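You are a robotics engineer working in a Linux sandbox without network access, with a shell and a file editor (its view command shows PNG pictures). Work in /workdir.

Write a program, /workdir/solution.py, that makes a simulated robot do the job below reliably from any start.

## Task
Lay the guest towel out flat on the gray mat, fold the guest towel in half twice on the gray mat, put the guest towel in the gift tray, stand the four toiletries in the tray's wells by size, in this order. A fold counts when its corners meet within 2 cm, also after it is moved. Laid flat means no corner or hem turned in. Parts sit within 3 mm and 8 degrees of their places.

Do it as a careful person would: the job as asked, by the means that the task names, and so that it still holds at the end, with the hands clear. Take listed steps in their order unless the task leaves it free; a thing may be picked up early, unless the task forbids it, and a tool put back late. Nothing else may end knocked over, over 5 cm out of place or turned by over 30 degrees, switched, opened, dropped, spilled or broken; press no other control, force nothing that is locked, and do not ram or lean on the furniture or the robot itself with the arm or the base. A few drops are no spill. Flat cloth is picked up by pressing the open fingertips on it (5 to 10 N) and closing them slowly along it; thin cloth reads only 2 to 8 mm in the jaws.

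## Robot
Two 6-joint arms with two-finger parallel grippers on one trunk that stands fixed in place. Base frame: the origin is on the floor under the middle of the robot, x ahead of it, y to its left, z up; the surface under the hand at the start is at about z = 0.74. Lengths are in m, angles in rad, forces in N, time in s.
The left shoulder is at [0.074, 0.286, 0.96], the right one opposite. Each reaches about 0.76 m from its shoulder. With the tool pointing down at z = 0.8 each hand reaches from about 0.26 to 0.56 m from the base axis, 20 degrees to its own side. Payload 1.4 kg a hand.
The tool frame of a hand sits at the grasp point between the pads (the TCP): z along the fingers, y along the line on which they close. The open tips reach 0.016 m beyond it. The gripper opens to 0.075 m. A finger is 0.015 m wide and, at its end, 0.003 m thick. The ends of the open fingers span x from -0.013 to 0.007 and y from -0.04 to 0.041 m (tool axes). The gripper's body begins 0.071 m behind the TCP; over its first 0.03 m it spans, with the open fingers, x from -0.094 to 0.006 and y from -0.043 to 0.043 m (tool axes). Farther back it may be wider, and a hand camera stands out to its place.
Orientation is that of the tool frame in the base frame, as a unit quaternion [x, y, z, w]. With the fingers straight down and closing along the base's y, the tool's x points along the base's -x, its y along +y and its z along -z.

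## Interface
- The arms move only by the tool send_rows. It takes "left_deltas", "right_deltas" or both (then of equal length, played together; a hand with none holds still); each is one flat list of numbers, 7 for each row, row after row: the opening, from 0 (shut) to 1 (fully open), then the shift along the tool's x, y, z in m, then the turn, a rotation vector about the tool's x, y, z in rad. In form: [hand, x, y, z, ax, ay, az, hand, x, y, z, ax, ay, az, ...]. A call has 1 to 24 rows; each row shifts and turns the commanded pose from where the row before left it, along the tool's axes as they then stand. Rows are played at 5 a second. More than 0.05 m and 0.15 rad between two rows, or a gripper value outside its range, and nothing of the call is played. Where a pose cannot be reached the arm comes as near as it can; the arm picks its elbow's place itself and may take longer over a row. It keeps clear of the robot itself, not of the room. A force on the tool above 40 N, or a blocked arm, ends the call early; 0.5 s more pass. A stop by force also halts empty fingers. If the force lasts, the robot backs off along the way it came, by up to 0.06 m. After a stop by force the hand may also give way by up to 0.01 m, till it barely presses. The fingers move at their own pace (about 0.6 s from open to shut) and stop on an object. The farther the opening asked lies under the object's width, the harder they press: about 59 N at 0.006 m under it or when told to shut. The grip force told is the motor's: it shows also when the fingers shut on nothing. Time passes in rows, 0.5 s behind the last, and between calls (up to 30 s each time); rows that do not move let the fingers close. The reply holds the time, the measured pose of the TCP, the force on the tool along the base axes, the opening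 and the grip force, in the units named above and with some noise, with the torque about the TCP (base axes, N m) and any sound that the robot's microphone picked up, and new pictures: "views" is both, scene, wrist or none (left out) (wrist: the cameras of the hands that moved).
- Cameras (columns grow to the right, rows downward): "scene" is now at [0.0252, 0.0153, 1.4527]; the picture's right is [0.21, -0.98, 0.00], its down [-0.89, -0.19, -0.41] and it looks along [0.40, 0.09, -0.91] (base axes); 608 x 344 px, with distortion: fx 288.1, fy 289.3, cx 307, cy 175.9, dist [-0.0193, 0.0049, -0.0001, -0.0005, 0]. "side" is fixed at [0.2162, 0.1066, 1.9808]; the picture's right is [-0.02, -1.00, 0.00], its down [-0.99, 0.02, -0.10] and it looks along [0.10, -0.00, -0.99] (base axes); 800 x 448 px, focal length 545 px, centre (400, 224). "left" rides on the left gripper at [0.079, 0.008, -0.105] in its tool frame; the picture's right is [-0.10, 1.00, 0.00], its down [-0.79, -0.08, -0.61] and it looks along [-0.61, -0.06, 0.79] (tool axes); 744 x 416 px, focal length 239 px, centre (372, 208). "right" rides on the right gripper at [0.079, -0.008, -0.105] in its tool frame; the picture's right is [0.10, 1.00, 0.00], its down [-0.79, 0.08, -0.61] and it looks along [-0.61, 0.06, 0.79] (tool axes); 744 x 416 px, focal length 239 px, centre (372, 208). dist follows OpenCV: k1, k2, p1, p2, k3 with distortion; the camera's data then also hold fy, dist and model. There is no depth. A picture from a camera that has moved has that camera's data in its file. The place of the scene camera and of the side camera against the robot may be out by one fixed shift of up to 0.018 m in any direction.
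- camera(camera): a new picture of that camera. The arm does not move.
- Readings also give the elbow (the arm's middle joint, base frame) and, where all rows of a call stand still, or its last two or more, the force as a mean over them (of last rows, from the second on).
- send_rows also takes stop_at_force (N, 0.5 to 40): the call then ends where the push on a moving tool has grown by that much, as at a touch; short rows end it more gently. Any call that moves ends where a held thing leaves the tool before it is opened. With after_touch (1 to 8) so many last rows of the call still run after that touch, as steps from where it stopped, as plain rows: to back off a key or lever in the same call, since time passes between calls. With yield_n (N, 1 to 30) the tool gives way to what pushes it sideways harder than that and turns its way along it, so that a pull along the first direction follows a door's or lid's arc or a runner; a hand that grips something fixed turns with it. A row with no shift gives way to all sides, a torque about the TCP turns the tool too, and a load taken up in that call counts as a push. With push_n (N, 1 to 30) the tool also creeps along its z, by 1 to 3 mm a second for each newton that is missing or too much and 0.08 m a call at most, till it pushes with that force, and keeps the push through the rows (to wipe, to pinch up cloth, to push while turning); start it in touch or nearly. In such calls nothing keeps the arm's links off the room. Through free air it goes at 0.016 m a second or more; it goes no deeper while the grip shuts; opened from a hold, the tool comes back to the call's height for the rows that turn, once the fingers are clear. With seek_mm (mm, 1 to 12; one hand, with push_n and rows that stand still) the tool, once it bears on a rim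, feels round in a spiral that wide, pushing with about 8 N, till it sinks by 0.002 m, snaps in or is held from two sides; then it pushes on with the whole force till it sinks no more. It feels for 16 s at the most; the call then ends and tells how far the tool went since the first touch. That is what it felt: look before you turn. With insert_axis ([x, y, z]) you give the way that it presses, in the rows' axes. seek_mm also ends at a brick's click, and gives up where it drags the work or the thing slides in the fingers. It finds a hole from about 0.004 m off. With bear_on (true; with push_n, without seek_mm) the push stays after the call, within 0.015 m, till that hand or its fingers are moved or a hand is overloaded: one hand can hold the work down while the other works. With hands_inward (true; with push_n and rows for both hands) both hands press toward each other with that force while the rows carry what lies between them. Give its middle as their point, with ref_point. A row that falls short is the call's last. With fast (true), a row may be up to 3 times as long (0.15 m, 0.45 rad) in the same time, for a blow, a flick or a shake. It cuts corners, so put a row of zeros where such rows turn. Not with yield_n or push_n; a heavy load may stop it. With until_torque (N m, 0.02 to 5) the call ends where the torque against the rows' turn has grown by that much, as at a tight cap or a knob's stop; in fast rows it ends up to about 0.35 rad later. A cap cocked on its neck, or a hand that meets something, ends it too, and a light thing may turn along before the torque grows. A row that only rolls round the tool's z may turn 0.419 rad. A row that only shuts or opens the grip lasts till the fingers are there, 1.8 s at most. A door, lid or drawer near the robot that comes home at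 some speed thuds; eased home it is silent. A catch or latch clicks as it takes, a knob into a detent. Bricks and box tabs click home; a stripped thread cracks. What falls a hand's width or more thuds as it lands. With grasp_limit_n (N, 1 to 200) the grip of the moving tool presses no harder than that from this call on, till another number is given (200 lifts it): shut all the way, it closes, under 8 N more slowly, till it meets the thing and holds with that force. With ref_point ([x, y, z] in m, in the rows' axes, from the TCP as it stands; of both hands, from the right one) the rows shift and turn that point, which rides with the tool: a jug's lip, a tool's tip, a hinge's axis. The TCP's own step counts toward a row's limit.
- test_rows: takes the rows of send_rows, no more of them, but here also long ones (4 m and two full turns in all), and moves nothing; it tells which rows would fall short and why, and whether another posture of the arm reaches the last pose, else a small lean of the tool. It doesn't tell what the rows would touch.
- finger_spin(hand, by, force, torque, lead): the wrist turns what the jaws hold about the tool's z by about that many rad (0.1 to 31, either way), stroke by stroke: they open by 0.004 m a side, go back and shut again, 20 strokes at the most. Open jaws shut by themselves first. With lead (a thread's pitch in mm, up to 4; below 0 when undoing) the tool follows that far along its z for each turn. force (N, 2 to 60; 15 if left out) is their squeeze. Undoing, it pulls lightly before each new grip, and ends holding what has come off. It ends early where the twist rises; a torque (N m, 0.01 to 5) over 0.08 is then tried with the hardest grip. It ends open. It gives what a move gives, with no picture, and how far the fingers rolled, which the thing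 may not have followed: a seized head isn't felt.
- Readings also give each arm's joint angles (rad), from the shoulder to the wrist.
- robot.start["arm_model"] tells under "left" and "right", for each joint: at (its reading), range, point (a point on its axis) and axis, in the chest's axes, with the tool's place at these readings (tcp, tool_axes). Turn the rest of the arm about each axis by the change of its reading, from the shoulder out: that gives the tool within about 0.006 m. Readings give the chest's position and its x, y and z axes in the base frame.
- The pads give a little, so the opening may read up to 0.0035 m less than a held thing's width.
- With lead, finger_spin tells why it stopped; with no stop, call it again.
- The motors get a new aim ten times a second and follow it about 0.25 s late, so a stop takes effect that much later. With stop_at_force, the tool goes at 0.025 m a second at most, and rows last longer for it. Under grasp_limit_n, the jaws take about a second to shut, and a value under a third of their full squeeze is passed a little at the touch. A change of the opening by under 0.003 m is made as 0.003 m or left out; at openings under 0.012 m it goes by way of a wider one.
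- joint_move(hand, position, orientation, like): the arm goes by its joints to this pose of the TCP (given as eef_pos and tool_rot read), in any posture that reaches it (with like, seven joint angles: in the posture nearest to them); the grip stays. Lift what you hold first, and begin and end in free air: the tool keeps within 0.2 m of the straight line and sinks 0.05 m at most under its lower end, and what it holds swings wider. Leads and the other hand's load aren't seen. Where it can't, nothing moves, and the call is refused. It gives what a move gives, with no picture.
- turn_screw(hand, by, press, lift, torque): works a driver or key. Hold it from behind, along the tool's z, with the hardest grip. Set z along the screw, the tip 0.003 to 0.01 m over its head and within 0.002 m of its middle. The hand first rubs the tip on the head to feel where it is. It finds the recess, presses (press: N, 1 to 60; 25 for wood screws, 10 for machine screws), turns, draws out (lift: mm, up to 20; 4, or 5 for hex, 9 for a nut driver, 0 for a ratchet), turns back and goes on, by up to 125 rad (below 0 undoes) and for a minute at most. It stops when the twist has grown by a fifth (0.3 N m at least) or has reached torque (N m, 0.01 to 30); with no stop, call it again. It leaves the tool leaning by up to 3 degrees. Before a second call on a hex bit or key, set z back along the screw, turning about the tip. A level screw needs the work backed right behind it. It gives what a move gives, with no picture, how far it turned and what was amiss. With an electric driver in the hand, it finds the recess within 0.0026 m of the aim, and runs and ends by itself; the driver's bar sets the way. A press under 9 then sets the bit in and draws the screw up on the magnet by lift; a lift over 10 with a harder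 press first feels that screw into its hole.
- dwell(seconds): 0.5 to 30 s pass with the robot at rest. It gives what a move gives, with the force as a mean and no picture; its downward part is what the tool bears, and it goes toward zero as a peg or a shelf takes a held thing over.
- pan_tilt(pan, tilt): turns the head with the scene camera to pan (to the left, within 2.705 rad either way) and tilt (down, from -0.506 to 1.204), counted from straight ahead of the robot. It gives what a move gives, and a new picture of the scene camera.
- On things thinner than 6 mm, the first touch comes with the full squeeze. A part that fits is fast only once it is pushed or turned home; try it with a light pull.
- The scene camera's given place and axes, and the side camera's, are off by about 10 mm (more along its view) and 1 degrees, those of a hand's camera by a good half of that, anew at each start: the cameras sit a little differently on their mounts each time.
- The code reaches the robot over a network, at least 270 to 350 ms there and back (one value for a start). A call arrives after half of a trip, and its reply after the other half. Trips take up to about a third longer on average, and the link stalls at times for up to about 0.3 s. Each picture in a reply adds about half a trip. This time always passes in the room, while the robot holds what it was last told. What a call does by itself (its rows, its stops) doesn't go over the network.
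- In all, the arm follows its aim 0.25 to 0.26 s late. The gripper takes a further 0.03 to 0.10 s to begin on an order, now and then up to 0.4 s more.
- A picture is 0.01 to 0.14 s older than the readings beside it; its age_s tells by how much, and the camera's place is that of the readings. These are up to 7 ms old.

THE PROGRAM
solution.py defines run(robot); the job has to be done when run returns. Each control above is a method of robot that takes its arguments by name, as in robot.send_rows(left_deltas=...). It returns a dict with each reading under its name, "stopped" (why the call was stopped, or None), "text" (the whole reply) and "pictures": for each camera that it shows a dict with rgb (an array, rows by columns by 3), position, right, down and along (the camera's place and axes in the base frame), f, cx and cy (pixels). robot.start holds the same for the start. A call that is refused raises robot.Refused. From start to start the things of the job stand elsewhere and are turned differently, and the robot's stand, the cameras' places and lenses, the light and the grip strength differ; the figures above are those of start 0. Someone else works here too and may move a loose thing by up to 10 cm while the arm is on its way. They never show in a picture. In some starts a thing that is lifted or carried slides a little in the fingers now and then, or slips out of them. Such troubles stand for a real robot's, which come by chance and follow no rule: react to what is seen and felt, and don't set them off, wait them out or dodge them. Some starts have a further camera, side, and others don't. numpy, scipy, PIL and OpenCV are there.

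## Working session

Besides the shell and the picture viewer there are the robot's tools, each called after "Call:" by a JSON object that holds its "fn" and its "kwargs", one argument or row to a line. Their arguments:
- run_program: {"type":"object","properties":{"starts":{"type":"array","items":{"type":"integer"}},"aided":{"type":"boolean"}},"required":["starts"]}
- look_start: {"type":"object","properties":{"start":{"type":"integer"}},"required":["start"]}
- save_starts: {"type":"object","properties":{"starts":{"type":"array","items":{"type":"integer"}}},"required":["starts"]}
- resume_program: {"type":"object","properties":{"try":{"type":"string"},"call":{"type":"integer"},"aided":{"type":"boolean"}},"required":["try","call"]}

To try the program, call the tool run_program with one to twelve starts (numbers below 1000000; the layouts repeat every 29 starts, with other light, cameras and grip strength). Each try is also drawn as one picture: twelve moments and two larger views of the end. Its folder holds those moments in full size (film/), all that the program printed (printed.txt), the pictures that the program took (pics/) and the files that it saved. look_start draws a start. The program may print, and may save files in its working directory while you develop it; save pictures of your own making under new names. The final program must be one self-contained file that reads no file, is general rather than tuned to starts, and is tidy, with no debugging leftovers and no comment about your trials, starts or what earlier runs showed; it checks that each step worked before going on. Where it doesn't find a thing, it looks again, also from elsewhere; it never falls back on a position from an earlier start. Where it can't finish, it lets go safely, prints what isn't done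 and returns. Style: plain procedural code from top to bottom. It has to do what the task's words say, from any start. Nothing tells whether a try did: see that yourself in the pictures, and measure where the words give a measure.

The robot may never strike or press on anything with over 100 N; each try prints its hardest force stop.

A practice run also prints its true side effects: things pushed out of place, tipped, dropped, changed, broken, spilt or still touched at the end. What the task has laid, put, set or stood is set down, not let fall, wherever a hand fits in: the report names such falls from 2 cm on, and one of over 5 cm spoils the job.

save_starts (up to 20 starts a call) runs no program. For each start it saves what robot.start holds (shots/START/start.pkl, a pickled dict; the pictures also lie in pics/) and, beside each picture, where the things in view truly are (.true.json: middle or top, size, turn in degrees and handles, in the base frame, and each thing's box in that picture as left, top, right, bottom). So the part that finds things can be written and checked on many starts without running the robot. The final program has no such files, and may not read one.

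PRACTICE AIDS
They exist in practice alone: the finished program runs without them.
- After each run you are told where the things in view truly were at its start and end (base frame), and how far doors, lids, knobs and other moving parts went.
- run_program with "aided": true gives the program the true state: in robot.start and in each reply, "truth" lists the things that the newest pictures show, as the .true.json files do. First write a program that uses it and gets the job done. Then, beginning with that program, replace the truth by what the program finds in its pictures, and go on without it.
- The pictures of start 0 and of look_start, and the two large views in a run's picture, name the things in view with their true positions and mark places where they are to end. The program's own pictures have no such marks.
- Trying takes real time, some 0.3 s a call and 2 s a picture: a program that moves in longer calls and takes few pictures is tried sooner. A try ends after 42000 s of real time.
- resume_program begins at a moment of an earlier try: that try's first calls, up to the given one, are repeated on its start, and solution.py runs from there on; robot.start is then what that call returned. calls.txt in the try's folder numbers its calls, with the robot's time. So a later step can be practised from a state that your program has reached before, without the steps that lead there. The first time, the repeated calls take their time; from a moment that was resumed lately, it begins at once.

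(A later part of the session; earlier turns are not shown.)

```bash
cd /workdir; wc -l src/*.py sim/*.py; cat tools/build.sh
```

```text
   139 src/a_base.py
   116 src/b_move.py
   229 src/c_see.py
   147 src/d_survey.py
    76 src/dev.py
    86 src/e_tray.py
   154 src/f_hand.py
   114 src/g_towel.py
   432 src/h_cloth.py
   177 src/i_fold.py
   139 src/j_things.py
   340 src/k_wells.py
    16 src/l_main.py
    80 src/x10.py
    23 src/x11.py
    65 src/x12.py
    52 src/x13.py
   107 src/x2.py
    63 src/x3.py
    69 src/x4.py
    21 src/x5.py
    33 src/x6.py
    37 src/x7.py
    13 src/x8.py
    25 src/x9.py
    25 src/xp.py
   175 sim/cloth.py
    97 sim/jit.py
    61 sim/ops.py
    13 sim/t0.py
     7 sim/t1.py
  3131 total
#!/bin/bash
cd /workdir; cat $(for n in "$@"; do echo src/$n.py; done) > solution.py; python -m py_compile solution.py && wc -l solution.py
```

```bash
cd /workdir; cat src/h_cloth.py
```

```text
# ---------------------------------------------------------------- gripping cloth

DEPTH, INSET, LAYER, SLANT = 0.026, 0.02, 0.0036, 0.75
TURNS = np.stack(np.meshgrid(np.linspace(-1, 1, 9), np.arange(-18, 19) * 0.05, [0, 0.2, 0.45]), -1).reshape(-1, 3)


def clamp(edge_at, inward, side, depth=DEPTH, layers=1, play=0.3, floor=MAT_TOP):
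    """A grip on an edge: one fingertip pins the cloth, on this side of the yaw, and the other scoops the edge up."""
    rise = LAYER * layers
    return dict(spot=edge_at + inward * depth, inward=inward, side=side, depth=depth, layers=layers, rise=rise, floor=floor,
                yaw=heading(inward) - side * np.pi / 2, tilt=0.0, play=play, kind="clamp", jaw=min(depth + 0.01 + 0.6 * rise, JAW))


def landing(edge_at, inward, side, depth=DEPTH, layers=1, floor=MAT_TOP, play=0.3):
    """A grip as it sets its edge down: only the pinning fingertip touches."""
    return {**clamp(edge_at, inward, side, depth, layers, play, floor), "kind": "landing"}


def peel(edge_at, inward, side, depth, floor, slope):
    """A clamp on the top layer alone, which lies at a floor's height; its scooping finger keeps over the layers below."""
    return {**clamp(edge_at, inward, side, depth, 1, 0.2, floor), "kind": "peel", "slope": slope}


def clamp_pose(grip, jaw, yaw, tilt, lean):
    """The fingertips' middle and the hand's angles when a grip has closed to this opening."""
    cant = np.arcsin(grip["rise"] / max(jaw, 0.008 + 1.1 * grip["rise"], grip.get("least", 0)))
    cant = {"landing": -0.12, "peel": grip.get("slope")}.get(grip["kind"], cant) - lean
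    place = grip["spot"] - grip["side"] * left_of(ray(yaw)) * jaw * np.cos(cant)[..., None] / 2
    height = grip["floor"] + grip["rise"] - jaw * np.sin(cant) / 2 + 0.005 * np.abs(np.sin(tilt))
    return at(place, height), np.stack([yaw, grip["side"] * cant, tilt], -1)


def clamp_step(grip, jaw, shift, rows=1):
    tip, angles = clamp_pose(grip, max(jaw, 0.004 + grip["rise"]), *grip["turn"])
    return tip_step(tip + shift, grip_axes(angles), jaw, rows)


def fit_turn(hand, grip):
    """Choose the yaw, tilt and lean that reach and room allow for a grip; returns their cost."""
    def lack_of(turns):
        lack = 0.0
        for jaw in (grip["jaw"], 0.004 + grip["rise"]):
            tip, angles = clamp_pose(grip, jaw, *turns.T)
            axes = grip_axes(angles)
            pressed = tip - axes[..., 2] * TIP - UP * 0.006
            lack = lack + shortfall(hand, tip, axes, jaw) + np.maximum(0.5 - reach_margin(hand, pressed, axes) / 0.09, 0)
        return lack
    allowed = ((TURNS[:, 2] == 0) | (grip["kind"] == "landing")) & (np.abs(TURNS[:, 1]) < (0.31 if grip["layers"] > 2 else 1))
    changes = TURNS[allowed] * [grip["play"], 1, 1] - [0, grip["tilt"], 0]
    options = changes + [grip["yaw"], grip["tilt"], 0]
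    grip["turn"], cost = cheapest(options, length(changes * [2, 1, 0.8]), lack_of)
    return cost


def holding(hand, least=0.0008):
    return state["jaw"][hand] == 0 and grip_width(hand) > least


def press(hand, force, rows):
    """Let the fingertips sink till they bear on what is under them."""
    down = {"insert_axis": (-state["aim"][hand][1][2]).tolist()} if abs(aimed_angles(hand)[2]) > 0.15 else {}
    move({hand: [step(rows=rows)]}, push_n=force, **down)


def slide(hand, spot, shift, spin=0.0):
    """Press on the cloth with the open fingertips and push it along the mat, turning it about them."""
    park([other for other in HANDS if other != hand])
    angles = np.array([(bearing(hand, spot) + bearing(hand, spot + shift) - spin) / 2, 0.0, 0.0])
    angles = eased(hand, at(spot, CLOTH_TOP), angles, JAW)[0]
    if travel({hand: (at(spot, 0.8), angles)}, JAW):
        press(hand, 6.5, 20)
        move({hand: [tip_step(aimed_tip(hand) + at(shift, 0.0), grip_axes(angles + [spin, 0, 0])), step(rows=2)]}, 0.012, push_n=6.5)
        move({hand: [step(state["aim"][hand][0] + UP * z, rows=2) for z in (0.02, 0.07)]})


def take(grips, rim):
    """Grip the cloth where it lies as the rim tells, with a second try; returns whether the hands hold it."""
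    park([h for h in HANDS if h not in grips and not holding(h)])
    for least in (0.0022, 0.0012):
        if max(fit_turn(h, grip) for h, grip in grips.items()) > 14:
            return False
        poses = {h: clamp_pose(grip, grip["jaw"], *grip["turn"]) for h, grip in grips.items()}
        if not travel({h: (tip + UP * 0.06, angles) for h, (tip, angles) in poses.items()}, JAW, "wrist"):
            return False
        shifts, over, closing = {}, {}, {}
        for hand, grip in grips.items():
            stack = grip["floor"] + grip["rise"] - ground(grip["spot"])
            shifts[hand] = drift(seen(hand), rim, grip["spot"], 0.06 + 4 * stack, grip["floor"] + grip["rise"])
            log("drift", hand, shifts[hand], grip["turn"], grip["spot"])
            if shifts[hand] is None:
                return False
            over[hand] = clamp_step(grip, grip["jaw"], at(shifts[hand], 0.007 + 0.65 * stack), 3)
        if not move({h: [leg] for h, leg in over.items()}):
            return False
        settle({h: leg[:2] for h, leg in over.items()}, 0.002, 2)
        for hand, grip in grips.items():
            press(hand, 6.5, 8 + int((grip["floor"] + grip["rise"] - ground(grip["spot"])) / 0.004))
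            tip, angles = poses[hand]
            log("down", hand, fingertip(hand) - tip - at(shifts[hand], 0.0), grip_angles(measured(hand)[1]), state["reply"][hand + "_ft_force"])
            sunk = aimed_tip(hand) - tip + at(-0.008 * ray(angles[0]) * np.sin(angles[2]), 0.001 - 0.002 * ramp(length(tip[:2] - arm_base(hand)), 0.22, 0.32))
            closing[hand] = [clamp_step(grip, jaw, sunk) for jaw in np.arange(grip["jaw"], 0.0085 + grip["rise"], -0.004)]
            closing[hand] += [clamp_step(grip, 0.0, sunk + UP * 0.0003 * k) for k in range(4)]
        move({h: legs[:-4] for h, legs in closing.items()})
        move({h: legs[-4:] for h, legs in closing.items()}, views=DEV_VIEWS)
        for hand, grip in grips.items():
            if state["jaw"][hand] > 0 or state["reply"][hand + "_finger_force"] < 25:
                move({hand: [step(jaw=0.0), step(rows=2)]})
                log("squeeze", state["reply"][hand + "_finger_force"])
            log("closed", hand, fingertip(hand) - clamp_pose(grip, 0.004 + grip["rise"], *grip["turn"])[0] - at(shifts[hand], 0.0), grip_width(hand), state["reply"][hand + "_ft_force"])
            if holding(hand, least):
                grip["spot"] = grip["spot"] + shifts[hand]
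            else:
                move({hand: [step(jaw=grip["jaw"], rows=4)]})
        grips = {h: grip for h, grip in grips.items() if not holding(h)}
        if not grips:
            return True
    return False


def carry(tracks, speed=0.035, views=None):
    """Lead gripping hands along their tracks (fingertip place and wished angles); returns whether they still hold."""
    paths, before = {h: [] for h in tracks}, {h: (aimed_tip(h), aimed_angles(h)) for h in tracks}
    for stops in zip(*tracks.values()):
        after = {h: (tip, unwound(h, tip, wish)) for h, (tip, wish) in zip(tracks, stops)}
        count = 1 + int(max(length(after[h][0] - before[h][0]) for h in tracks) / (2.01 * speed + 0.02))
        for hand in tracks:
            paths[hand] += [air_step(hand, *(a + (b - a) * k / count for a, b in zip(before[hand], after[hand])))
                            for k in range(1, count + 1)]
        before = after
    return move(paths, speed, views) and all(holding(h) for h in tracks)


def hover(grip, back, height, cant):
    """A track's stop over a grip's place, so far toward the cloth's body, with the fingers leaning that way."""
    yaw, tilt, lean = grip["turn"]
    return at(grip["spot"] + grip["inward"] * back, grip["floor"] + height), (yaw, grip["side"] * (cant - 1.5 * lean), tilt)


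def laying(grip, hang, drag):
    """The track that brushes hanging cloth down, so that it lies flat behind its edge when that has come to a grip's place."""
    stops = [(hang + drag + 0.01, hang + 0.04, 0.15), (hang + drag - 0.025, hang, 0.25),
             (hang + drag - 0.08, hang - 0.045, 0.3), (0.025, 0.028 + grip["rise"], 0.3)]
    return [hover(grip, *stop) for stop in stops]


def steady_tilt(hand, grip, track_of):
    """Give a grip the tilt that also serves the track that goes with it; returns what the two cost."""
    fit_turn(hand, grip)
    grip["tilt"] = grip["turn"][1]
    for tip, (yaw, cant, _) in track_of(grip):
        grip["tilt"] = eased(hand, tip, (yaw, cant, grip["tilt"]), 0.008)[0][2]
    cost = fit_turn(hand, grip)
    return cost + 0.5 * abs(grip["turn"][1]) + max(eased(hand, tip, wish, 0.008)[1] for tip, wish in track_of(grip))


def poise(grips, height=0.012):
    """Bring the held edges to rest so high over their places, in the posture in which they are set down."""
    over = {h: clamp_step(grip, 0.0, UP * height, 2) for h, grip in grips.items()}
    move({h: [leg] for h, leg in over.items()})
    settle({h: leg[:2] for h, leg in over.items()})


def set_down(grips, height=0.012, brush=0.0):
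    """From their poise: pin the held edges, let them unroll, brush over them so far, and lift the hands off."""
    paths = {}
    for hand, grip in grips.items():
        (aim_p, aim_R), (p, R, _, _) = state["aim"][hand], clamp_step(grip, 0.0, UP * height)
        log("set", hand, measured(hand)[0] - p, grip["spot"], grip["turn"])
        off, twist = aim_p - p - UP * 0.002, aim_R @ R.T
        legs = [clamp_step(grip, 0.0, off, 4)]
        legs += [clamp_step(grip, jaw, off) for jaw in np.linspace(0.008 + grip["rise"], grip["jaw"], 8)]
        legs += [clamp_step(grip, grip["jaw"], off + UP * z, 2) for z in (0.0, 0.015)]
        tip, angles = clamp_pose(grip, grip["jaw"], *grip["turn"])
        tip = tip + off - at(grip["inward"] * brush, 0.0)
        paths[hand] = [step(p, twist @ R, jaw, rows) for p, R, jaw, rows in legs]
        paths[hand] += [air_step(hand, tip + UP * z, angles, grip["jaw"], rows) for z, rows in ((0.015, 1 + int(brush / 0.01)), (0.03, 2), (0.07, 2))]
    if state.get("fine"):
        move({h: path[:10] for h, path in paths.items()}, views=DEV_VIEWS); tw("opened")
        paths = {h: path[10:] for h, path in paths.items()}
    move(paths)


def open_hands(hands):
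    for hand in hands:
        if state["jaw"][hand] == 0:
            move({hand: [air_step(hand, aimed_tip(hand) + UP * z, aimed_angles(hand), 0.04, 3) for z in (0.0, 0.06)]})


def let_go():
    """Trail whatever cloth the hands hold down onto the mat, and open them."""
    held = [h for h in HANDS if holding(h) and aimed_tip(h)[2] > 0.82]
    open_hands([h for h in HANDS if h not in held])
    if held:
        park([h for h in HANDS if h not in held])
        first = {"left": 0.15 if len(held) > 1 else -0.03, "right": -0.15 if len(held) > 1 else -0.08}
        carry({h: [(at(from_frame(stop, state["place"]), z), aimed_angles(h) * [1, 0, 0])
                   for stop, z in (([0.14, first[h]], 0.95), ([0.02, SIDE[h] * 0.15], 0.77))] for h in held})
        open_hands(held)


# ---------------------------------------------------------------- laying the towel flat

def room_around(points):
    """How far these places on the mat are from all that stands on it."""
    return np.min([box_distance(in_frame(points, pose), half) - rounding for pose, half, rounding, _ in state["solids"].values()], 0)


def hem_clamp(place, hand):
    return clamp(from_frame([0.0, SIDE[hand] * (LONG / 2 - INSET)], place), ray(place[2]), -1)


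def work_place():
    """Where the flat towel lies best for both hands: the middle of its near hem, and the heading across it."""
    mat, options = state["mat"], []
    near = max(0.014 - MAT[0], 0.255 - mat[0])
    for v in np.arange(-0.15, MAT[1] - LONG / 2 - 0.02, 0.01):
        place = np.append(from_frame([near, v], mat), mat[2])
        room = room_around(from_frame(box_points([0, -LONG / 2, 0], [SHORT, LONG / 2, 0], (9, 9, 1))[:, :2], place)).min()
        if room > 0.025 and len(options) < 8:
            far = turned_over(hem_clamp(place, "right"), from_frame([SHORT / 2 + 0.022, -LONG / 2], place), -left_of(ray(mat[2])), INSET + 0.01, DEPTH)
            cost = fit_turn("right", hem_clamp(place, "right")) + fit_turn("right", far)
            cost += fit_turn("left", clamp(from_frame([0.09, -LONG / 2], place), left_of(ray(mat[2])), 1, 0.035, 2, 0.15))
            options.append((cost - 8 * min(room, 0.045) + 2 * v, place))
    log("place", [(round(float(c), 2), round(float(p[1]), 3)) for c, p in options])
    return min(options, key=lambda option: option[0])[1] if options else None


def corner_clamp(tip, onward, side, inset=INSET):
    """A grip on the hem that runs on from a tip, or on the one that runs back from it."""
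    along = tip["on"] if onward else tip["back"]
    grip = clamp(tip["at"] + along * inset, left_of(along) * (1 if onward else -1), side, play=0.45)
    return {**grip, "inset": inset, "corner": tip["at"], "onward": onward}


def free_corner(rim, shown):
    """A grip for the left hand on what looks most like a free corner."""
    options = []
    for tip in tips(rim, shown):
        for side in (1, -1):
            grip = corner_clamp(tip, False, side)
            looks = 0.8 * abs(tip["angle"] - 1.57) - 8 * length(tip["at"] - rim.mean(0)) + 3 * tip["at"][0]
            options.append((looks + 0.3 * fit_turn("left", grip) + 0.3 * (side > 0), grip))
    cost, grip = min(options, key=lambda option: option[0], default=(np.inf, None))
    return grip if cost < 1.5 else None


def anchor_for(middle):
    """Where a swung corner is best put down: well away from the heap, on its near right, and handy for the right hand."""
    place = state["place"]
    spots = from_frame(plan_grid(0.015, (0.0, -LONG / 2 - 0.06), (0.11, 0.0)).reshape(-1, 2), place)
    far, room = length(spots - middle), room_around(spots)
    cost = 6 * np.abs(spots[:, 0] - middle[0] + 0.09) + 30 * np.maximum(0.295 - far, 0) + 1.5 * np.maximum(far - 0.32, 0)
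    cost += 15 * np.maximum(0.045 - room, 0) + 10 * (room < 0.025) + 6 * np.maximum(length(spots - arm_base("right")) - 0.54, 0)
    best = np.argsort(cost)[:8]
    cost = cost[best] + [0.6 * fit_turn("right", clamp(spot + [0.0, INSET], ray(place[2]), -1)) for spot in spots[best]]
    return np.append(spots[best[cost.argmin()]], place[2] + 0.2)


def swing(grip, middle, low):
    """Open the heap by the held corner, which ends within the right hand's reach; returns where, or None.

    Low, the corner peels the heap open over its far side; otherwise the towel is hung up and trailed out."""
    top = from_frame([0.13, LONG / 2 + 0.05], state["place"])
    anchor = anchor_for(middle if low else top)
    end = landing(from_frame([INSET, 0.0], anchor), left_of(ray(anchor[2])), -grip["side"], play=0.9)
    log("anchor", anchor, anchor[:2] - middle, fit_turn("left", end), end["turn"])
    start, first = aimed_tip("left")[:2], aimed_angles("left") * [1, 0, 0]
    last = unwound("left", end["spot"], [end["turn"][0], 0, 0])
    if low:
        out, over = middle[0] + 0.09, min(anchor[1], middle[1] - 0.28)
        stops = [((start + [out, start[1] - 0.03]) / 2, 0.075, 0.2), ([out, start[1] - 0.04], 0.1, 0.4),
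                 ([out - 0.01, (start[1] + over) / 2 - 0.03], 0.1, 0.6), ([out - 0.04, over], 0.1, 0.8),
                 (from_frame([0.05, -0.005], anchor), 0.08, 1.0)]
    else:
        stops = [((start + top) / 2, 0.2, 0.3), (top, 0.32, 1.0)]
        stops += [(top + (end["spot"] - top) * run, z, 1.0) for run, z in ((0.05, 0.31), (0.2, 0.26), (0.5, 0.16), (0.8, 0.07))]
    track = [(at(xy, CLOTH_TOP + z), first + (last - first) * turned) for xy, z, turned in [(start, 0.035, 0.0)] + stops]
    if not carry({"left": track + [hover(end, 0.01, 0.025, 0.2)]}, 0.03):
        return None
    move({"left": [clamp_step(end, 0.0, UP * 0.012, 3)]})
    set_down({"left": end})
    return anchor[:2]


def hem_pairs(rim, shown, corner):
    """Pairs of the rim's tips, in the rim's order, each with a doubt that they end a long hem.

    Where a corner is known to lie, its hems may still be gathered into pleats."""
    found, pairs = tips(rim, shown), []

    def run(a, b):
        return (b["index"] - a["index"]) % len(rim) * 0.002

    def short_hem(a, b):
        square = max(a["angle"], b["angle"]) < 1.95
        return square and 0.2 < length(b["at"] - a["at"]) < SHORT + 0.01 and 0.225 < run(a, b) < SHORT + 0.028 and bow(rim, a["at"], b["at"]) < 0.03
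    for a in found:
        for b in found:
            chord = b["at"] - a["at"]
            known = corner is not None and min(length(tip["at"] - corner) for tip in (a, b)) < 0.07
            if 0.13 < length(chord) < LONG + 0.07 and run(a, b) < 0.5 and (known or not short_hem(a, b)):
                beside = any(short_hem(c, a) or short_hem(b, c) for c in found)
                doubt = 4 * sum(max(tip["angle"] - 1.85, 0) for tip in (a, b)) - 0.7 * beside + (-0.5 if known else 0.9 * (corner is not None))
                doubt += (3 if known else 6 if beside else 20) * max(0.3 - run(a, b), 0)
                doubt += 12 * max(run(a, b) - 0.41, 0) + 15 * max(length(chord) - LONG, 0)
                doubt += 4 * (1 - max(a["on"] @ unit(chord), -b["back"] @ unit(chord)))
                doubt += sum(4 * max(2.1 - c["angle"], 0) for c in found if 0 < run(a, c) < run(a, b))
                bulge = ((a["at"] - np.roll(rim, -a["index"], 0)[:int(run(a, b) / 0.002)]) @ left_of(unit(chord))).max()
                pairs.append((doubt + 25 * max(bulge - 0.05, 0), a, b))
    return pairs


def long_hem(rim, shown, corner, far_doubt):
    """Grips for both hands on what looks like the corners of a long hem, or None."""
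    pairs = [(doubt + far_doubt * (b["at"][1] > a["at"][1]), a, b) for doubt, a, b in hem_pairs(rim, shown, corner)]
    for doubt, a, b in sorted(pairs, key=lambda pair: pair[0])[:4]:
        near = b["at"][1] < a["at"][1]
        clean = bow(rim, a["at"], b["at"]) < 0.025 and length(a["at"] - b["at"]) > LONG - 0.04
        grips = {}
        for hand, tip in (("right", b if near else a), ("left", a if near else b)):
            inset = 0.045 if clean and (tip["angle"] < 1.62 or hand == "right") else INSET
            grips[hand] = corner_clamp(tip, tip is a, -1 if near else 1, inset)
        cost = sum(fit_turn(h, grip) for h, grip in grips.items())
        log("pair", true_pair(a["at"], b["at"]), round(doubt, 2), round(cost, 2), length(a["at"] - b["at"]), [g["inset"] for g in grips.values()], a["angle"], b["angle"])
        if doubt < 1.5 and cost < 10:
            return grips
    return None


def take_anew(hand, grips):
    """Find a corner that has shifted in the hand's own picture, and grip it there."""
    grip = grips[hand]
    if not travel({hand: (at(grip["spot"], 0.82), grip["turn"] * [1, 0, 0] + [0, 0, grip["turn"][1]])}, JAW, "wrist"):
        return False
    rim, shown = outline(seen(hand), grip["corner"], 0.11, 0.002)
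    near = [] if rim is None else [tip for tip in tips(rim, shown) if length(tip["at"] - grip["corner"]) < 0.06]
    log("anew", hand, len(near))
    if near:
        grips[hand] = corner_clamp(min(near, key=lambda tip: tip["angle"]), grip["onward"], grip["side"], grip["inset"])
    return bool(near) and take({hand: grips[hand]}, rim)


def take_both(grips, rim):
    """Grip a hem with both hands; where its ends lie close, the left one first draws its end out of the right one's way."""
    def taken(hands):
        return take({h: grips[h] for h in hands}, rim) or all(holding(h) or take_anew(h, grips) for h in hands)
    apart = grips["left"]["spot"] - grips["right"]["spot"]
    if length(apart) > 0.25:
        return taken(HANDS)
    if not taken(["left"]):
        return False
    tip, angles = aimed_tip("left"), aimed_angles("left") * [1, 0, 1]
    aside = tip[:2] + unit(unit(apart) + [0, 1]) * (0.27 - length(apart))
    return carry({"left": [(tip + UP * 0.025, angles), (at(aside, 0.79), angles)]}, 0.03) and taken(["right"])


def spread(held):
    """With a long hem in both hands: hang the towel, draw the hem taut, and lay the towel down toward the robot."""
    place, hang, lifts = state["place"], SHORT - DEPTH, {}
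    sideways = {h: SIDE[h] * (LONG / 2 - grip["inset"] - 0.001) for h, grip in held.items()}
    for hand, grip in held.items():
        start, first = aimed_tip(hand), aimed_angles(hand) * [1, 0, 1]
        top, wish = from_frame([0.1, sideways[hand] - SIDE[hand] * 0.018], place), np.array([place[2] + np.pi / 2, 0, first[2]])
        lifts[hand] = [(at(start[:2] + (top - start[:2]) * run - grip["inward"] * back, max(MAT_TOP + z, start[2])), first + (wish - first) * run)
                       for run, back, z in ((0.0, 0.01, 0.025), (0.4, 0.035, 0.07), (0.8, 0.02, 0.18), (1, 0.0, 0.29), (1, 0.0, 0.29))]
    if not carry(lifts, 0.035, DEV_SCENE):
        return False
    for slack in (0.018, 0.009, 0.0):
        if slack < 0.018:
            move({h: [air_step(h, at(from_frame([0.1, sideways[h] - SIDE[h] * slack], place), lift[-1][0][2]), lift[-1][1], rows=2), step()]
                  for h, lift in lifts.items()})
        lacking = sideways["left"] - sideways["right"] - 2 * slack - length(fingertip("left") - fingertip("right"))
        log("stretch", slack, lacking)
        if lacking > 0.014:
            sideways = {h: sideways[h] - SIDE[h] * (slack + lacking / 2 - 0.003) for h in HANDS}
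            break
    tw("hung1")
    grips = {h: landing(from_frame([0.0, sideways[h]], place), ray(place[2]), -1) for h in HANDS}
    for drag in (0.05, 0.035, 0.02, 0.005):
        costs = [steady_tilt(h, grip, lambda grip: laying(grip, hang, drag)) for h, grip in grips.items()]
        if max(costs) < 10:
            break
    log("spread", lacking, drag, costs, [g["turn"] for g in grips.values()])
    tracks = {h: laying(grip, hang, drag) for h, grip in grips.items()}
    if not carry({h: track[:1] * 4 + track[1:] for h, track in tracks.items()}, 0.028):
        return False
    poise(grips)
    set_down(grips)
    return True


def lay_flat():
    """Open the towel out until it lies flat; returns its rim, or None."""
    spreads, swings, corner = 0, 0, None
    for attempt in range(20):
        park(HANDS)
        rim, shown = towel_outline()
        if rim is None:
            continue
        tw("look")
        uneven, opened = unevenness(rim, shown, np.array([SHORT, LONG])), area(rim) / (LONG * SHORT)
        log("uneven", uneven, opened)
        if uneven.max() < 1:
            return rim
        if dev_late(): return None
        middle = rim.mean(0)
        anchor = anchor_for(middle)[:2]
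        crowded = max(0.3 - length(anchor - middle), 0) + max(0.055 - room_around(anchor), 0)
        log("crowded", crowded)
        if attempt == 0 and crowded > 0.02:
            slide("left", middle, ray(state["place"][2] + np.pi / 2) * min(crowded + 0.01, 0.09))
            continue
        promising = opened > 0.68 + 0.04 * spreads or corner is not None
        grips = long_hem(rim, shown, corner, 1.5 if swings == 1 and not spreads else 0.5) if promising and spreads < 4 else None
        if grips:
            done = take_both(grips, rim) and spread(grips)
            spreads, corner = spreads + 1, None if done or spreads else corner
            if not done and holding("left") and not holding("right") and aimed_tip("left")[2] > 0.82:
                log("LOST")
                open_hands(["right"])
                park(["right"])
                corner, spreads = swing(grips["left"], middle, False), 0
        else:
            grip = free_corner(rim, shown)
            corner = swing(grip, middle, not swings) if grip and take({"left": grip}, rim) else None
            done = corner is not None
            spreads, swings = 0, swings + done
        if not done:
            log("MISS")
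            let_go()
    return None
```

```bash
cd /workdir; cat src/i_fold.py; cat src/x13.py
```

```text
# ---------------------------------------------------------------- folding

POISE = 0.028


def laid_on(corner, target, inward, outward, side, inset, flap, layers, floor):
    """A grip as it lays its corner on a target near the corner below; so much cloth unrolls from the fingers."""
    end = landing(target - outward * inset, inward, side, flap, layers, floor)
    return {**end, "corner": corner, "outward": outward}


def turned_over(grip, corner, outward, inset, flap):
    """The grip as it lays its edge, turned over, on a corner that lies below."""
    end = laid_on(corner, corner, -grip["inward"], outward, -grip["side"], inset, flap, grip["layers"], MAT_TOP + grip["rise"])
    return {**end, "tilt": grip["tilt"], "jaw": grip["jaw"] + 0.015}


def follow_corners(ends, limit):
    """Shift the edges' places with the corners below them, as the hand cameras have just seen these."""
    for hand, end in ends.items():
        level = end["floor"] + 0.5 * (end["floor"] - ground(end["spot"])) - 0.002
        corner = corner_near(seen(hand), end["corner"], -end["inward"], end["outward"], level)
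        log("far", hand, end["corner"], corner, (fingertip(hand)[:2] - (end["corner"] if corner is None else corner)) @ end["inward"], fingertip(hand)[2] - MAT_TOP)
        if corner is not None and length(corner - end["corner"]) < limit:
            end.update(spot=end["spot"] + corner - end["corner"], corner=corner)
    tw("hover")


def lay_on(ends, stops, brush, first=0.05, rounds=3):
    """Line the held edges up with the corners below while the layers still slide on each other, then set them straight down."""
    follow_corners(ends, first)
    for hand, end in ends.items():
        fit_turn(hand, end)
    for stop in stops:
        if not carry({h: [hover(end, *stop)] * 3 for h, end in ends.items()}, 0.015, "wrist"):
            return False
        follow_corners(ends, 0.018)
    move({h: [clamp_step(end, 0.0, UP * POISE, 3)] for h, end in ends.items()})
    for k in range(rounds):
        goals = {h: clamp_step(end, 0.0, UP * POISE)[:2] for h, end in ends.items()}
        off = {h: goal for h, goal in goals.items() if not k or length(goal[0] - measured(h)[0]) > 0.003}
        if not off or not correct(off, "wrist"):
            break
        follow_corners({h: ends[h] for h in off}, 0.018)
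    set_down(ends, POISE, brush)
    return True


def first_fold(rim):
    """Lift the near hem, which draws the far one within reach, and lay it on that."""
    near_left, near_right, far_right, far_left = corners_of(rim)
    along = unit(near_left - near_right)
    ahead, grips, ends = -left_of(along), {}, {}

    def track_of(grip):
        return [hover(grip, *stop) for stop in ((0.0, 0.03, 0.3), (-0.02, 0.15, 0.2), (0.0, 0.11, 0.0), (0.04, 0.075, -0.3))]
    for hand, corner in (("right", near_right), ("left", near_left)):
        grips[hand] = clamp(corner - SIDE[hand] * along * V["inset"], ahead, -1, play=0.15)
        steady_tilt(hand, grips[hand], track_of)
    if not take(grips, rim) or not carry({h: track_of(grip) + track_of(grip)[-1:] for h, grip in grips.items()}, 0.025, "wrist"):
        return False
    for hand, grip in grips.items():
        outward = SIDE[hand] * along
        ends[hand] = turned_over(grip, grip["spot"] + ahead * 0.135 + outward * V["inset"], outward, V["inset"] - 0.003, V["flap1"])
    return lay_on(ends, ((0.034, 0.042, 0.3), (0.006, 0.058, 0.1)), 0.035)


def second_fold(rim):
    """Lay the strip's right end on its left one."""
    near_left, near_right, far_right, far_left = corners_of(rim)
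    along = unit(far_left - far_right)
    grip = clamp(far_right + unit(near_right - far_right) * V["from2"], along, 1, V["depth2"], 2, play=0.15)
    span = length(far_left - far_right) - grip["depth"]

    def track_of(grip):
        return [hover(grip, *stop) for stop in ((0.012, 0.035, 0.5), (0.06, 0.045, 0.4), (0.45 * span, 0.06, 0.0), (span - 0.095, 0.06, -0.35))]
    log("fold2", steady_tilt("left", grip, track_of))
    if not take({"left": grip}, rim) or not carry({"left": track_of(grip) + track_of(grip)[-1:]}, 0.025, "wrist"):
        return False
    end = turned_over(grip, far_left, -left_of(along), V["from2"] - 0.003 - V["across2"], V["flap2"])
    return lay_on({"left": end}, ((0.004, 0.06, 0.1),), 0.04)


def packet_grip(make, pose, half, side, **rest):
    """A grip on the folded towel's open end; its frame's x runs to that end, and the corners lie to the right."""
    grip = make(from_frame([half[0], -V["aside"]], pose), -ray(pose[2]), side, V["depth"], 4, play=0.1, **rest)
    if grip["kind"] == "clamp" and grip["floor"] > MAT_TOP:
        grip["jaw"] = V["depth"] + 0.008
    return {**grip, "pose": pose, "hang": 2 * half[0] - V["depth"] - 0.01, "least": V["least"]}


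def laying_packet(end):
    return laying(end, end["hang"], V["drag"])


def strain(hand, grip):
    """What a grip on all layers costs a hand: it holds them best upright, within easy reach."""
    out = grip["spot"] - arm_base(hand)
    return fit_turn(hand, grip) + 3 * abs(grip["turn"][1]) + 3 * max(length(out) - 0.42, 0) + 0.1 * abs(wrap(grip["yaw"] - heading(out)))


def plan_carry(pose, half, goals, floor):
    """The cheapest way to take the folded towel from a pose to one of the goals: its cost, the hand, and the two grips."""
    plans = []
    for hand in HANDS:
        for side in (1, -1):
            grip = packet_grip(clamp, pose, half, side, floor=ground(pose[:2]))
            cost = strain(hand, grip)
            for goal in goals if cost < 10 else []:
                end = packet_grip(landing, goal, half, side, floor=floor)
                plans.append((cost + steady_tilt(hand, end, laying_packet) + strain(hand, end), hand, grip, end))
    return min(plans, key=lambda plan: plan[0], default=(np.inf, None, None, None))


def tray_poses(half):
    """The two ways in which the folded towel can lie in the tray's compartment, with the spare length at its open end."""
    lies = state["tray"][2] + np.array([0.5, -0.5]) * np.pi
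    return [np.append(from_frame(COMPARTMENT, state["tray"]) - ray(lie) * np.clip(0.107 - half[0], 0, 0.015), lie) for lie in lies]


def handy_pose(pose, half):
    """A pose on the mat to which the folded towel can be carried, and from which it goes best into the tray."""
    options = []
    for hand in HANDS:
        for side in (1, -1):
            ends = [packet_grip(landing, goal, half, side, floor=FLOOR) for goal in tray_poses(half)]
            options.append((min(strain(hand, end) for end in ends), hand, side))
    _, hand, side = min(options)
    log("tray hands", options)
    options = []
    for turned in np.array([0.5, 0.65, 0.8, 0.95]) * np.pi:
        for spot in plan_grid(0.04, (0.09, -0.14), (0.18, 0.15)).reshape(-1, 2):
            goal = np.append(from_frame(spot, state["place"]), state["place"][2] + turned)
            corners = from_frame(box_points([*-half, 0], [*half, 0], (5, 5, 1))[:, :2], goal)
            if room_around(corners).min() > 0.035 and box_distance(in_frame(corners, state["mat"]), MAT).max() < -0.01:
                grip = packet_grip(clamp, goal, half, side)
                stretch = max(length(grip["spot"] - arm_base(h)) for h in (hand, "left"))
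                options.append((3 * max(stretch - 0.4, 0.33 - stretch, 0) + 0.1 * abs(wrap(goal[2] - pose[2])), goal, grip))
    found = []
    for cost, goal, grip in sorted(options, key=lambda option: option[0]):
        cost += strain(hand, grip)
        if cost < 10:
            found.append((cost + plan_carry(pose, half, [goal], MAT_TOP)[0], goal))
            if found[-1][0] < 0.9 or sum(cost < 10 for cost, _ in found) > 3:
                break
    log("handy", [(round(float(c), 2), g) for c, g in found])
    return min(found, key=lambda option: option[0], default=(0, pose))[1]


def carry_packet(rim, hand, grip, end):
    """Hang the folded towel up by all its layers at its open end, and lay it down as the end grip tells."""
    log("carry", hand, grip["side"], grip["turn"], end["turn"], end["pose"])
    if not take({hand: grip}, rim):
        return False
    tw("nipped")
    track, hang = laying_packet(end), end["hang"]
    top, wish = track[0]
    passed = np.linspace(grip["spot"] + grip["inward"] * 0.8 * hang, top[:2], 20)
    under = [solid[3] for solid in state["solids"].values() if box_distance(in_frame(passed, solid[0]), solid[1]).min() < 0.13]
    high = max(max(under + [MAT_TOP]) + hang + 0.04, top[2])
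    lift = [hover(grip, *stop) for stop in ((0.005, 0.04, 0.6), (0.25 * hang, 0.7 * hang, 0.4), (0.7 * hang, hang + 0.02, 0.2), (0.8 * hang, high - grip["floor"], 0.0))]
    if not carry({hand: lift}, 0.03):
        return False
    first = aimed_angles(hand)
    places = sweep(hand, aimed_tip(hand), at(top, high), 4)
    if not carry({hand: [(place, first + (unwound(hand, top, wish) - first) * k / 4) for k, place in enumerate(places)]}, 0.04):
        return False
    if not carry({hand: track[:1] * 4}, 0.03, DEV_BOTH):
        return False
    tw("over4")
    if not carry({hand: track}, 0.022):
        return False
    move({hand: [clamp_step(end, 0.0, UP * 0.012, 3)]})
    set_down({hand: end}, 0.012, V["brush3"])
    return True

DEV_VIEWS,DEV_SCENE,DEV_BOTH=None,None,'both'
def now(): return state['reply']['time_s']
def fake(): return 'fake' in os.getcwd()
def after(tag,z):
    park(HANDS); rim,shown=towel_outline(z); return rim,tw(tag)
def look_packet(tag,heading_,order,tray=False):
    rim,c=after(tag,0.772 if tray else 0.757); pose,half=packet_pose(rim,heading_); log('packet',pose,half)
    return rim,pose,half,c[order][:,:2]
def peek_packet(pose,half,tray):
    e,h=ray(pose[2]),-left_of(ray(pose[2])); z=(FLOOR if tray else MAT_TOP)+0.014; m=from_frame(half*[1,-1]-[0.01,-0.01],pose); used=None
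    views=[('top',0.02,0.02,0.16),('diag',0.065,0.065,0.12),('end',0.1,-0.015,0.11),('hem',-0.015,0.1,0.11)] if tray else [('top',0.02,0.02,0.16),('diag',0.085,0.085,0.1),('end',0.135,-0.015,0.075),('hem',-0.015,0.135,0.075)]
    for name,a,b,up in views:
        opts=[(peek_pose(k,at(m+e*a+h*b,z+up+more),at(m,z)),k,more) for k in HANDS for more in (0,0.03) if length(m-arm_base(k))<0.68 and used in (None,k)]
        (goal,cost),k,more=min(opts,key=lambda o:o[0][1]+20*o[2]+2*length(m-arm_base(o[1])))
        log('peek',name,k,more,round(cost,2),goal[1])
        if cost<3: used=k; travel({k:goal},JAW,'wrist'); tw(name+'4')
def span(c): return length(c[:,None]-c).max()
def run(robot):
    global V,DEV_VIEWS
    n=startno(); robot=Spy(robot); begin(robot); v=n//29%12; state['late']=310
    V=dict(inset=(0.011,0.02)[v%2],flap1=(0.04,0.038,0.042)[v%3],from2=0.03,depth2=0.035,flap2=(0.055,0.045)[v//2%2],across2=(0.0,-0.005)[v//6],
           drag=0.01,brush3=0.04,aside=(0.01,0.025,0.025)[v%3],depth=0.05,least=(0.0,0.04,0.0)[v//4],end=520); log(V)
    if fake(): survey(); truth_solids()
    else: log('survey',look_around(),state.get('mat'),state.get('tray'),true_thing('gift tray'),state['solids'].get('board'),true_thing('black prep board'))
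    state['place']=work_place(); log('place',state['place'])
    rim=lay_flat()
    if rim is None: return
    log('FLAT'); state['fine']=True; DEV_VIEWS='wrist'
    if not first_fold(rim): return log('MISS')
    rim,c=after('fold1',0.749); y=np.argsort(c[:,1]); R=y[:2][np.argsort(c[y[:2],2])]; L=y[2:][np.argsort(c[y[2:],2])]; order=[L[0],L[1],R[1],R[0]]
    if fake(): order=[3,3,2,2]
    for name,out,up in (('top',[0.02,0.02],0.16),('side',[-0.03,0.11],0.1)):
        goals={h:peek_pose(h,at(m+np.array(out)*[1,SIDE[h]],0.75+up),at(m,0.75)) for h,m in (('left',c[order[:2],:2].mean(0)),('right',c[order[2:],:2].mean(0)))}
        log('peek',{h:round(g[1],2) for h,g in goals.items()}); goals={h:g[0] for h,g in goals.items() if g[1]<3}
        if goals: travel(goals,JAW,'wrist'); tw(name+'2')
    if not second_fold(rim): return log('MISS')
    state['expect']=None
    rim,pose,half,c=look_packet('fold2',np.pi/2,order); peek_packet(pose,half,False)
    for op in ('mat','tray','tray','mat','mat'):
        if now()>V['end'] and not fake() or span(c)>0.07 and not fake(): return
        if op=='mat' and v%4==3 and ground(pose[:2])<0.75 and not state.get('slid'):
            goal=handy_pose(pose,half); state['slid']=True; state['expect']=goal; log('op slide',goal)
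            slide('left',pose[:2],goal[:2]-pose[:2],wrap(goal[2]-pose[2]))
            rim,pose,half,c=look_packet('after slide',goal[2],order); log('lies',pose-goal)
        goals=tray_poses(half) if op=='tray' else [handy_pose(pose,half)]
        cost,hand,grip,end=plan_carry(pose,half,goals,FLOOR if op=='tray' else MAT_TOP); log('op',op,cost)
        if cost>14: continue
        if not carry_packet(rim,hand,grip,end): log('MISS'); let_go(); end=grip
        state['expect']=end['pose']
        rim,pose,half,c=look_packet('after '+op,end['pose'][2],order,ground(end['pose'][:2])>0.75); log('lies',in_frame(pose,end['pose']),wrap(pose[2]-end['pose'][2]))
        peek_packet(pose,half,ground(pose[:2])>0.75)
```

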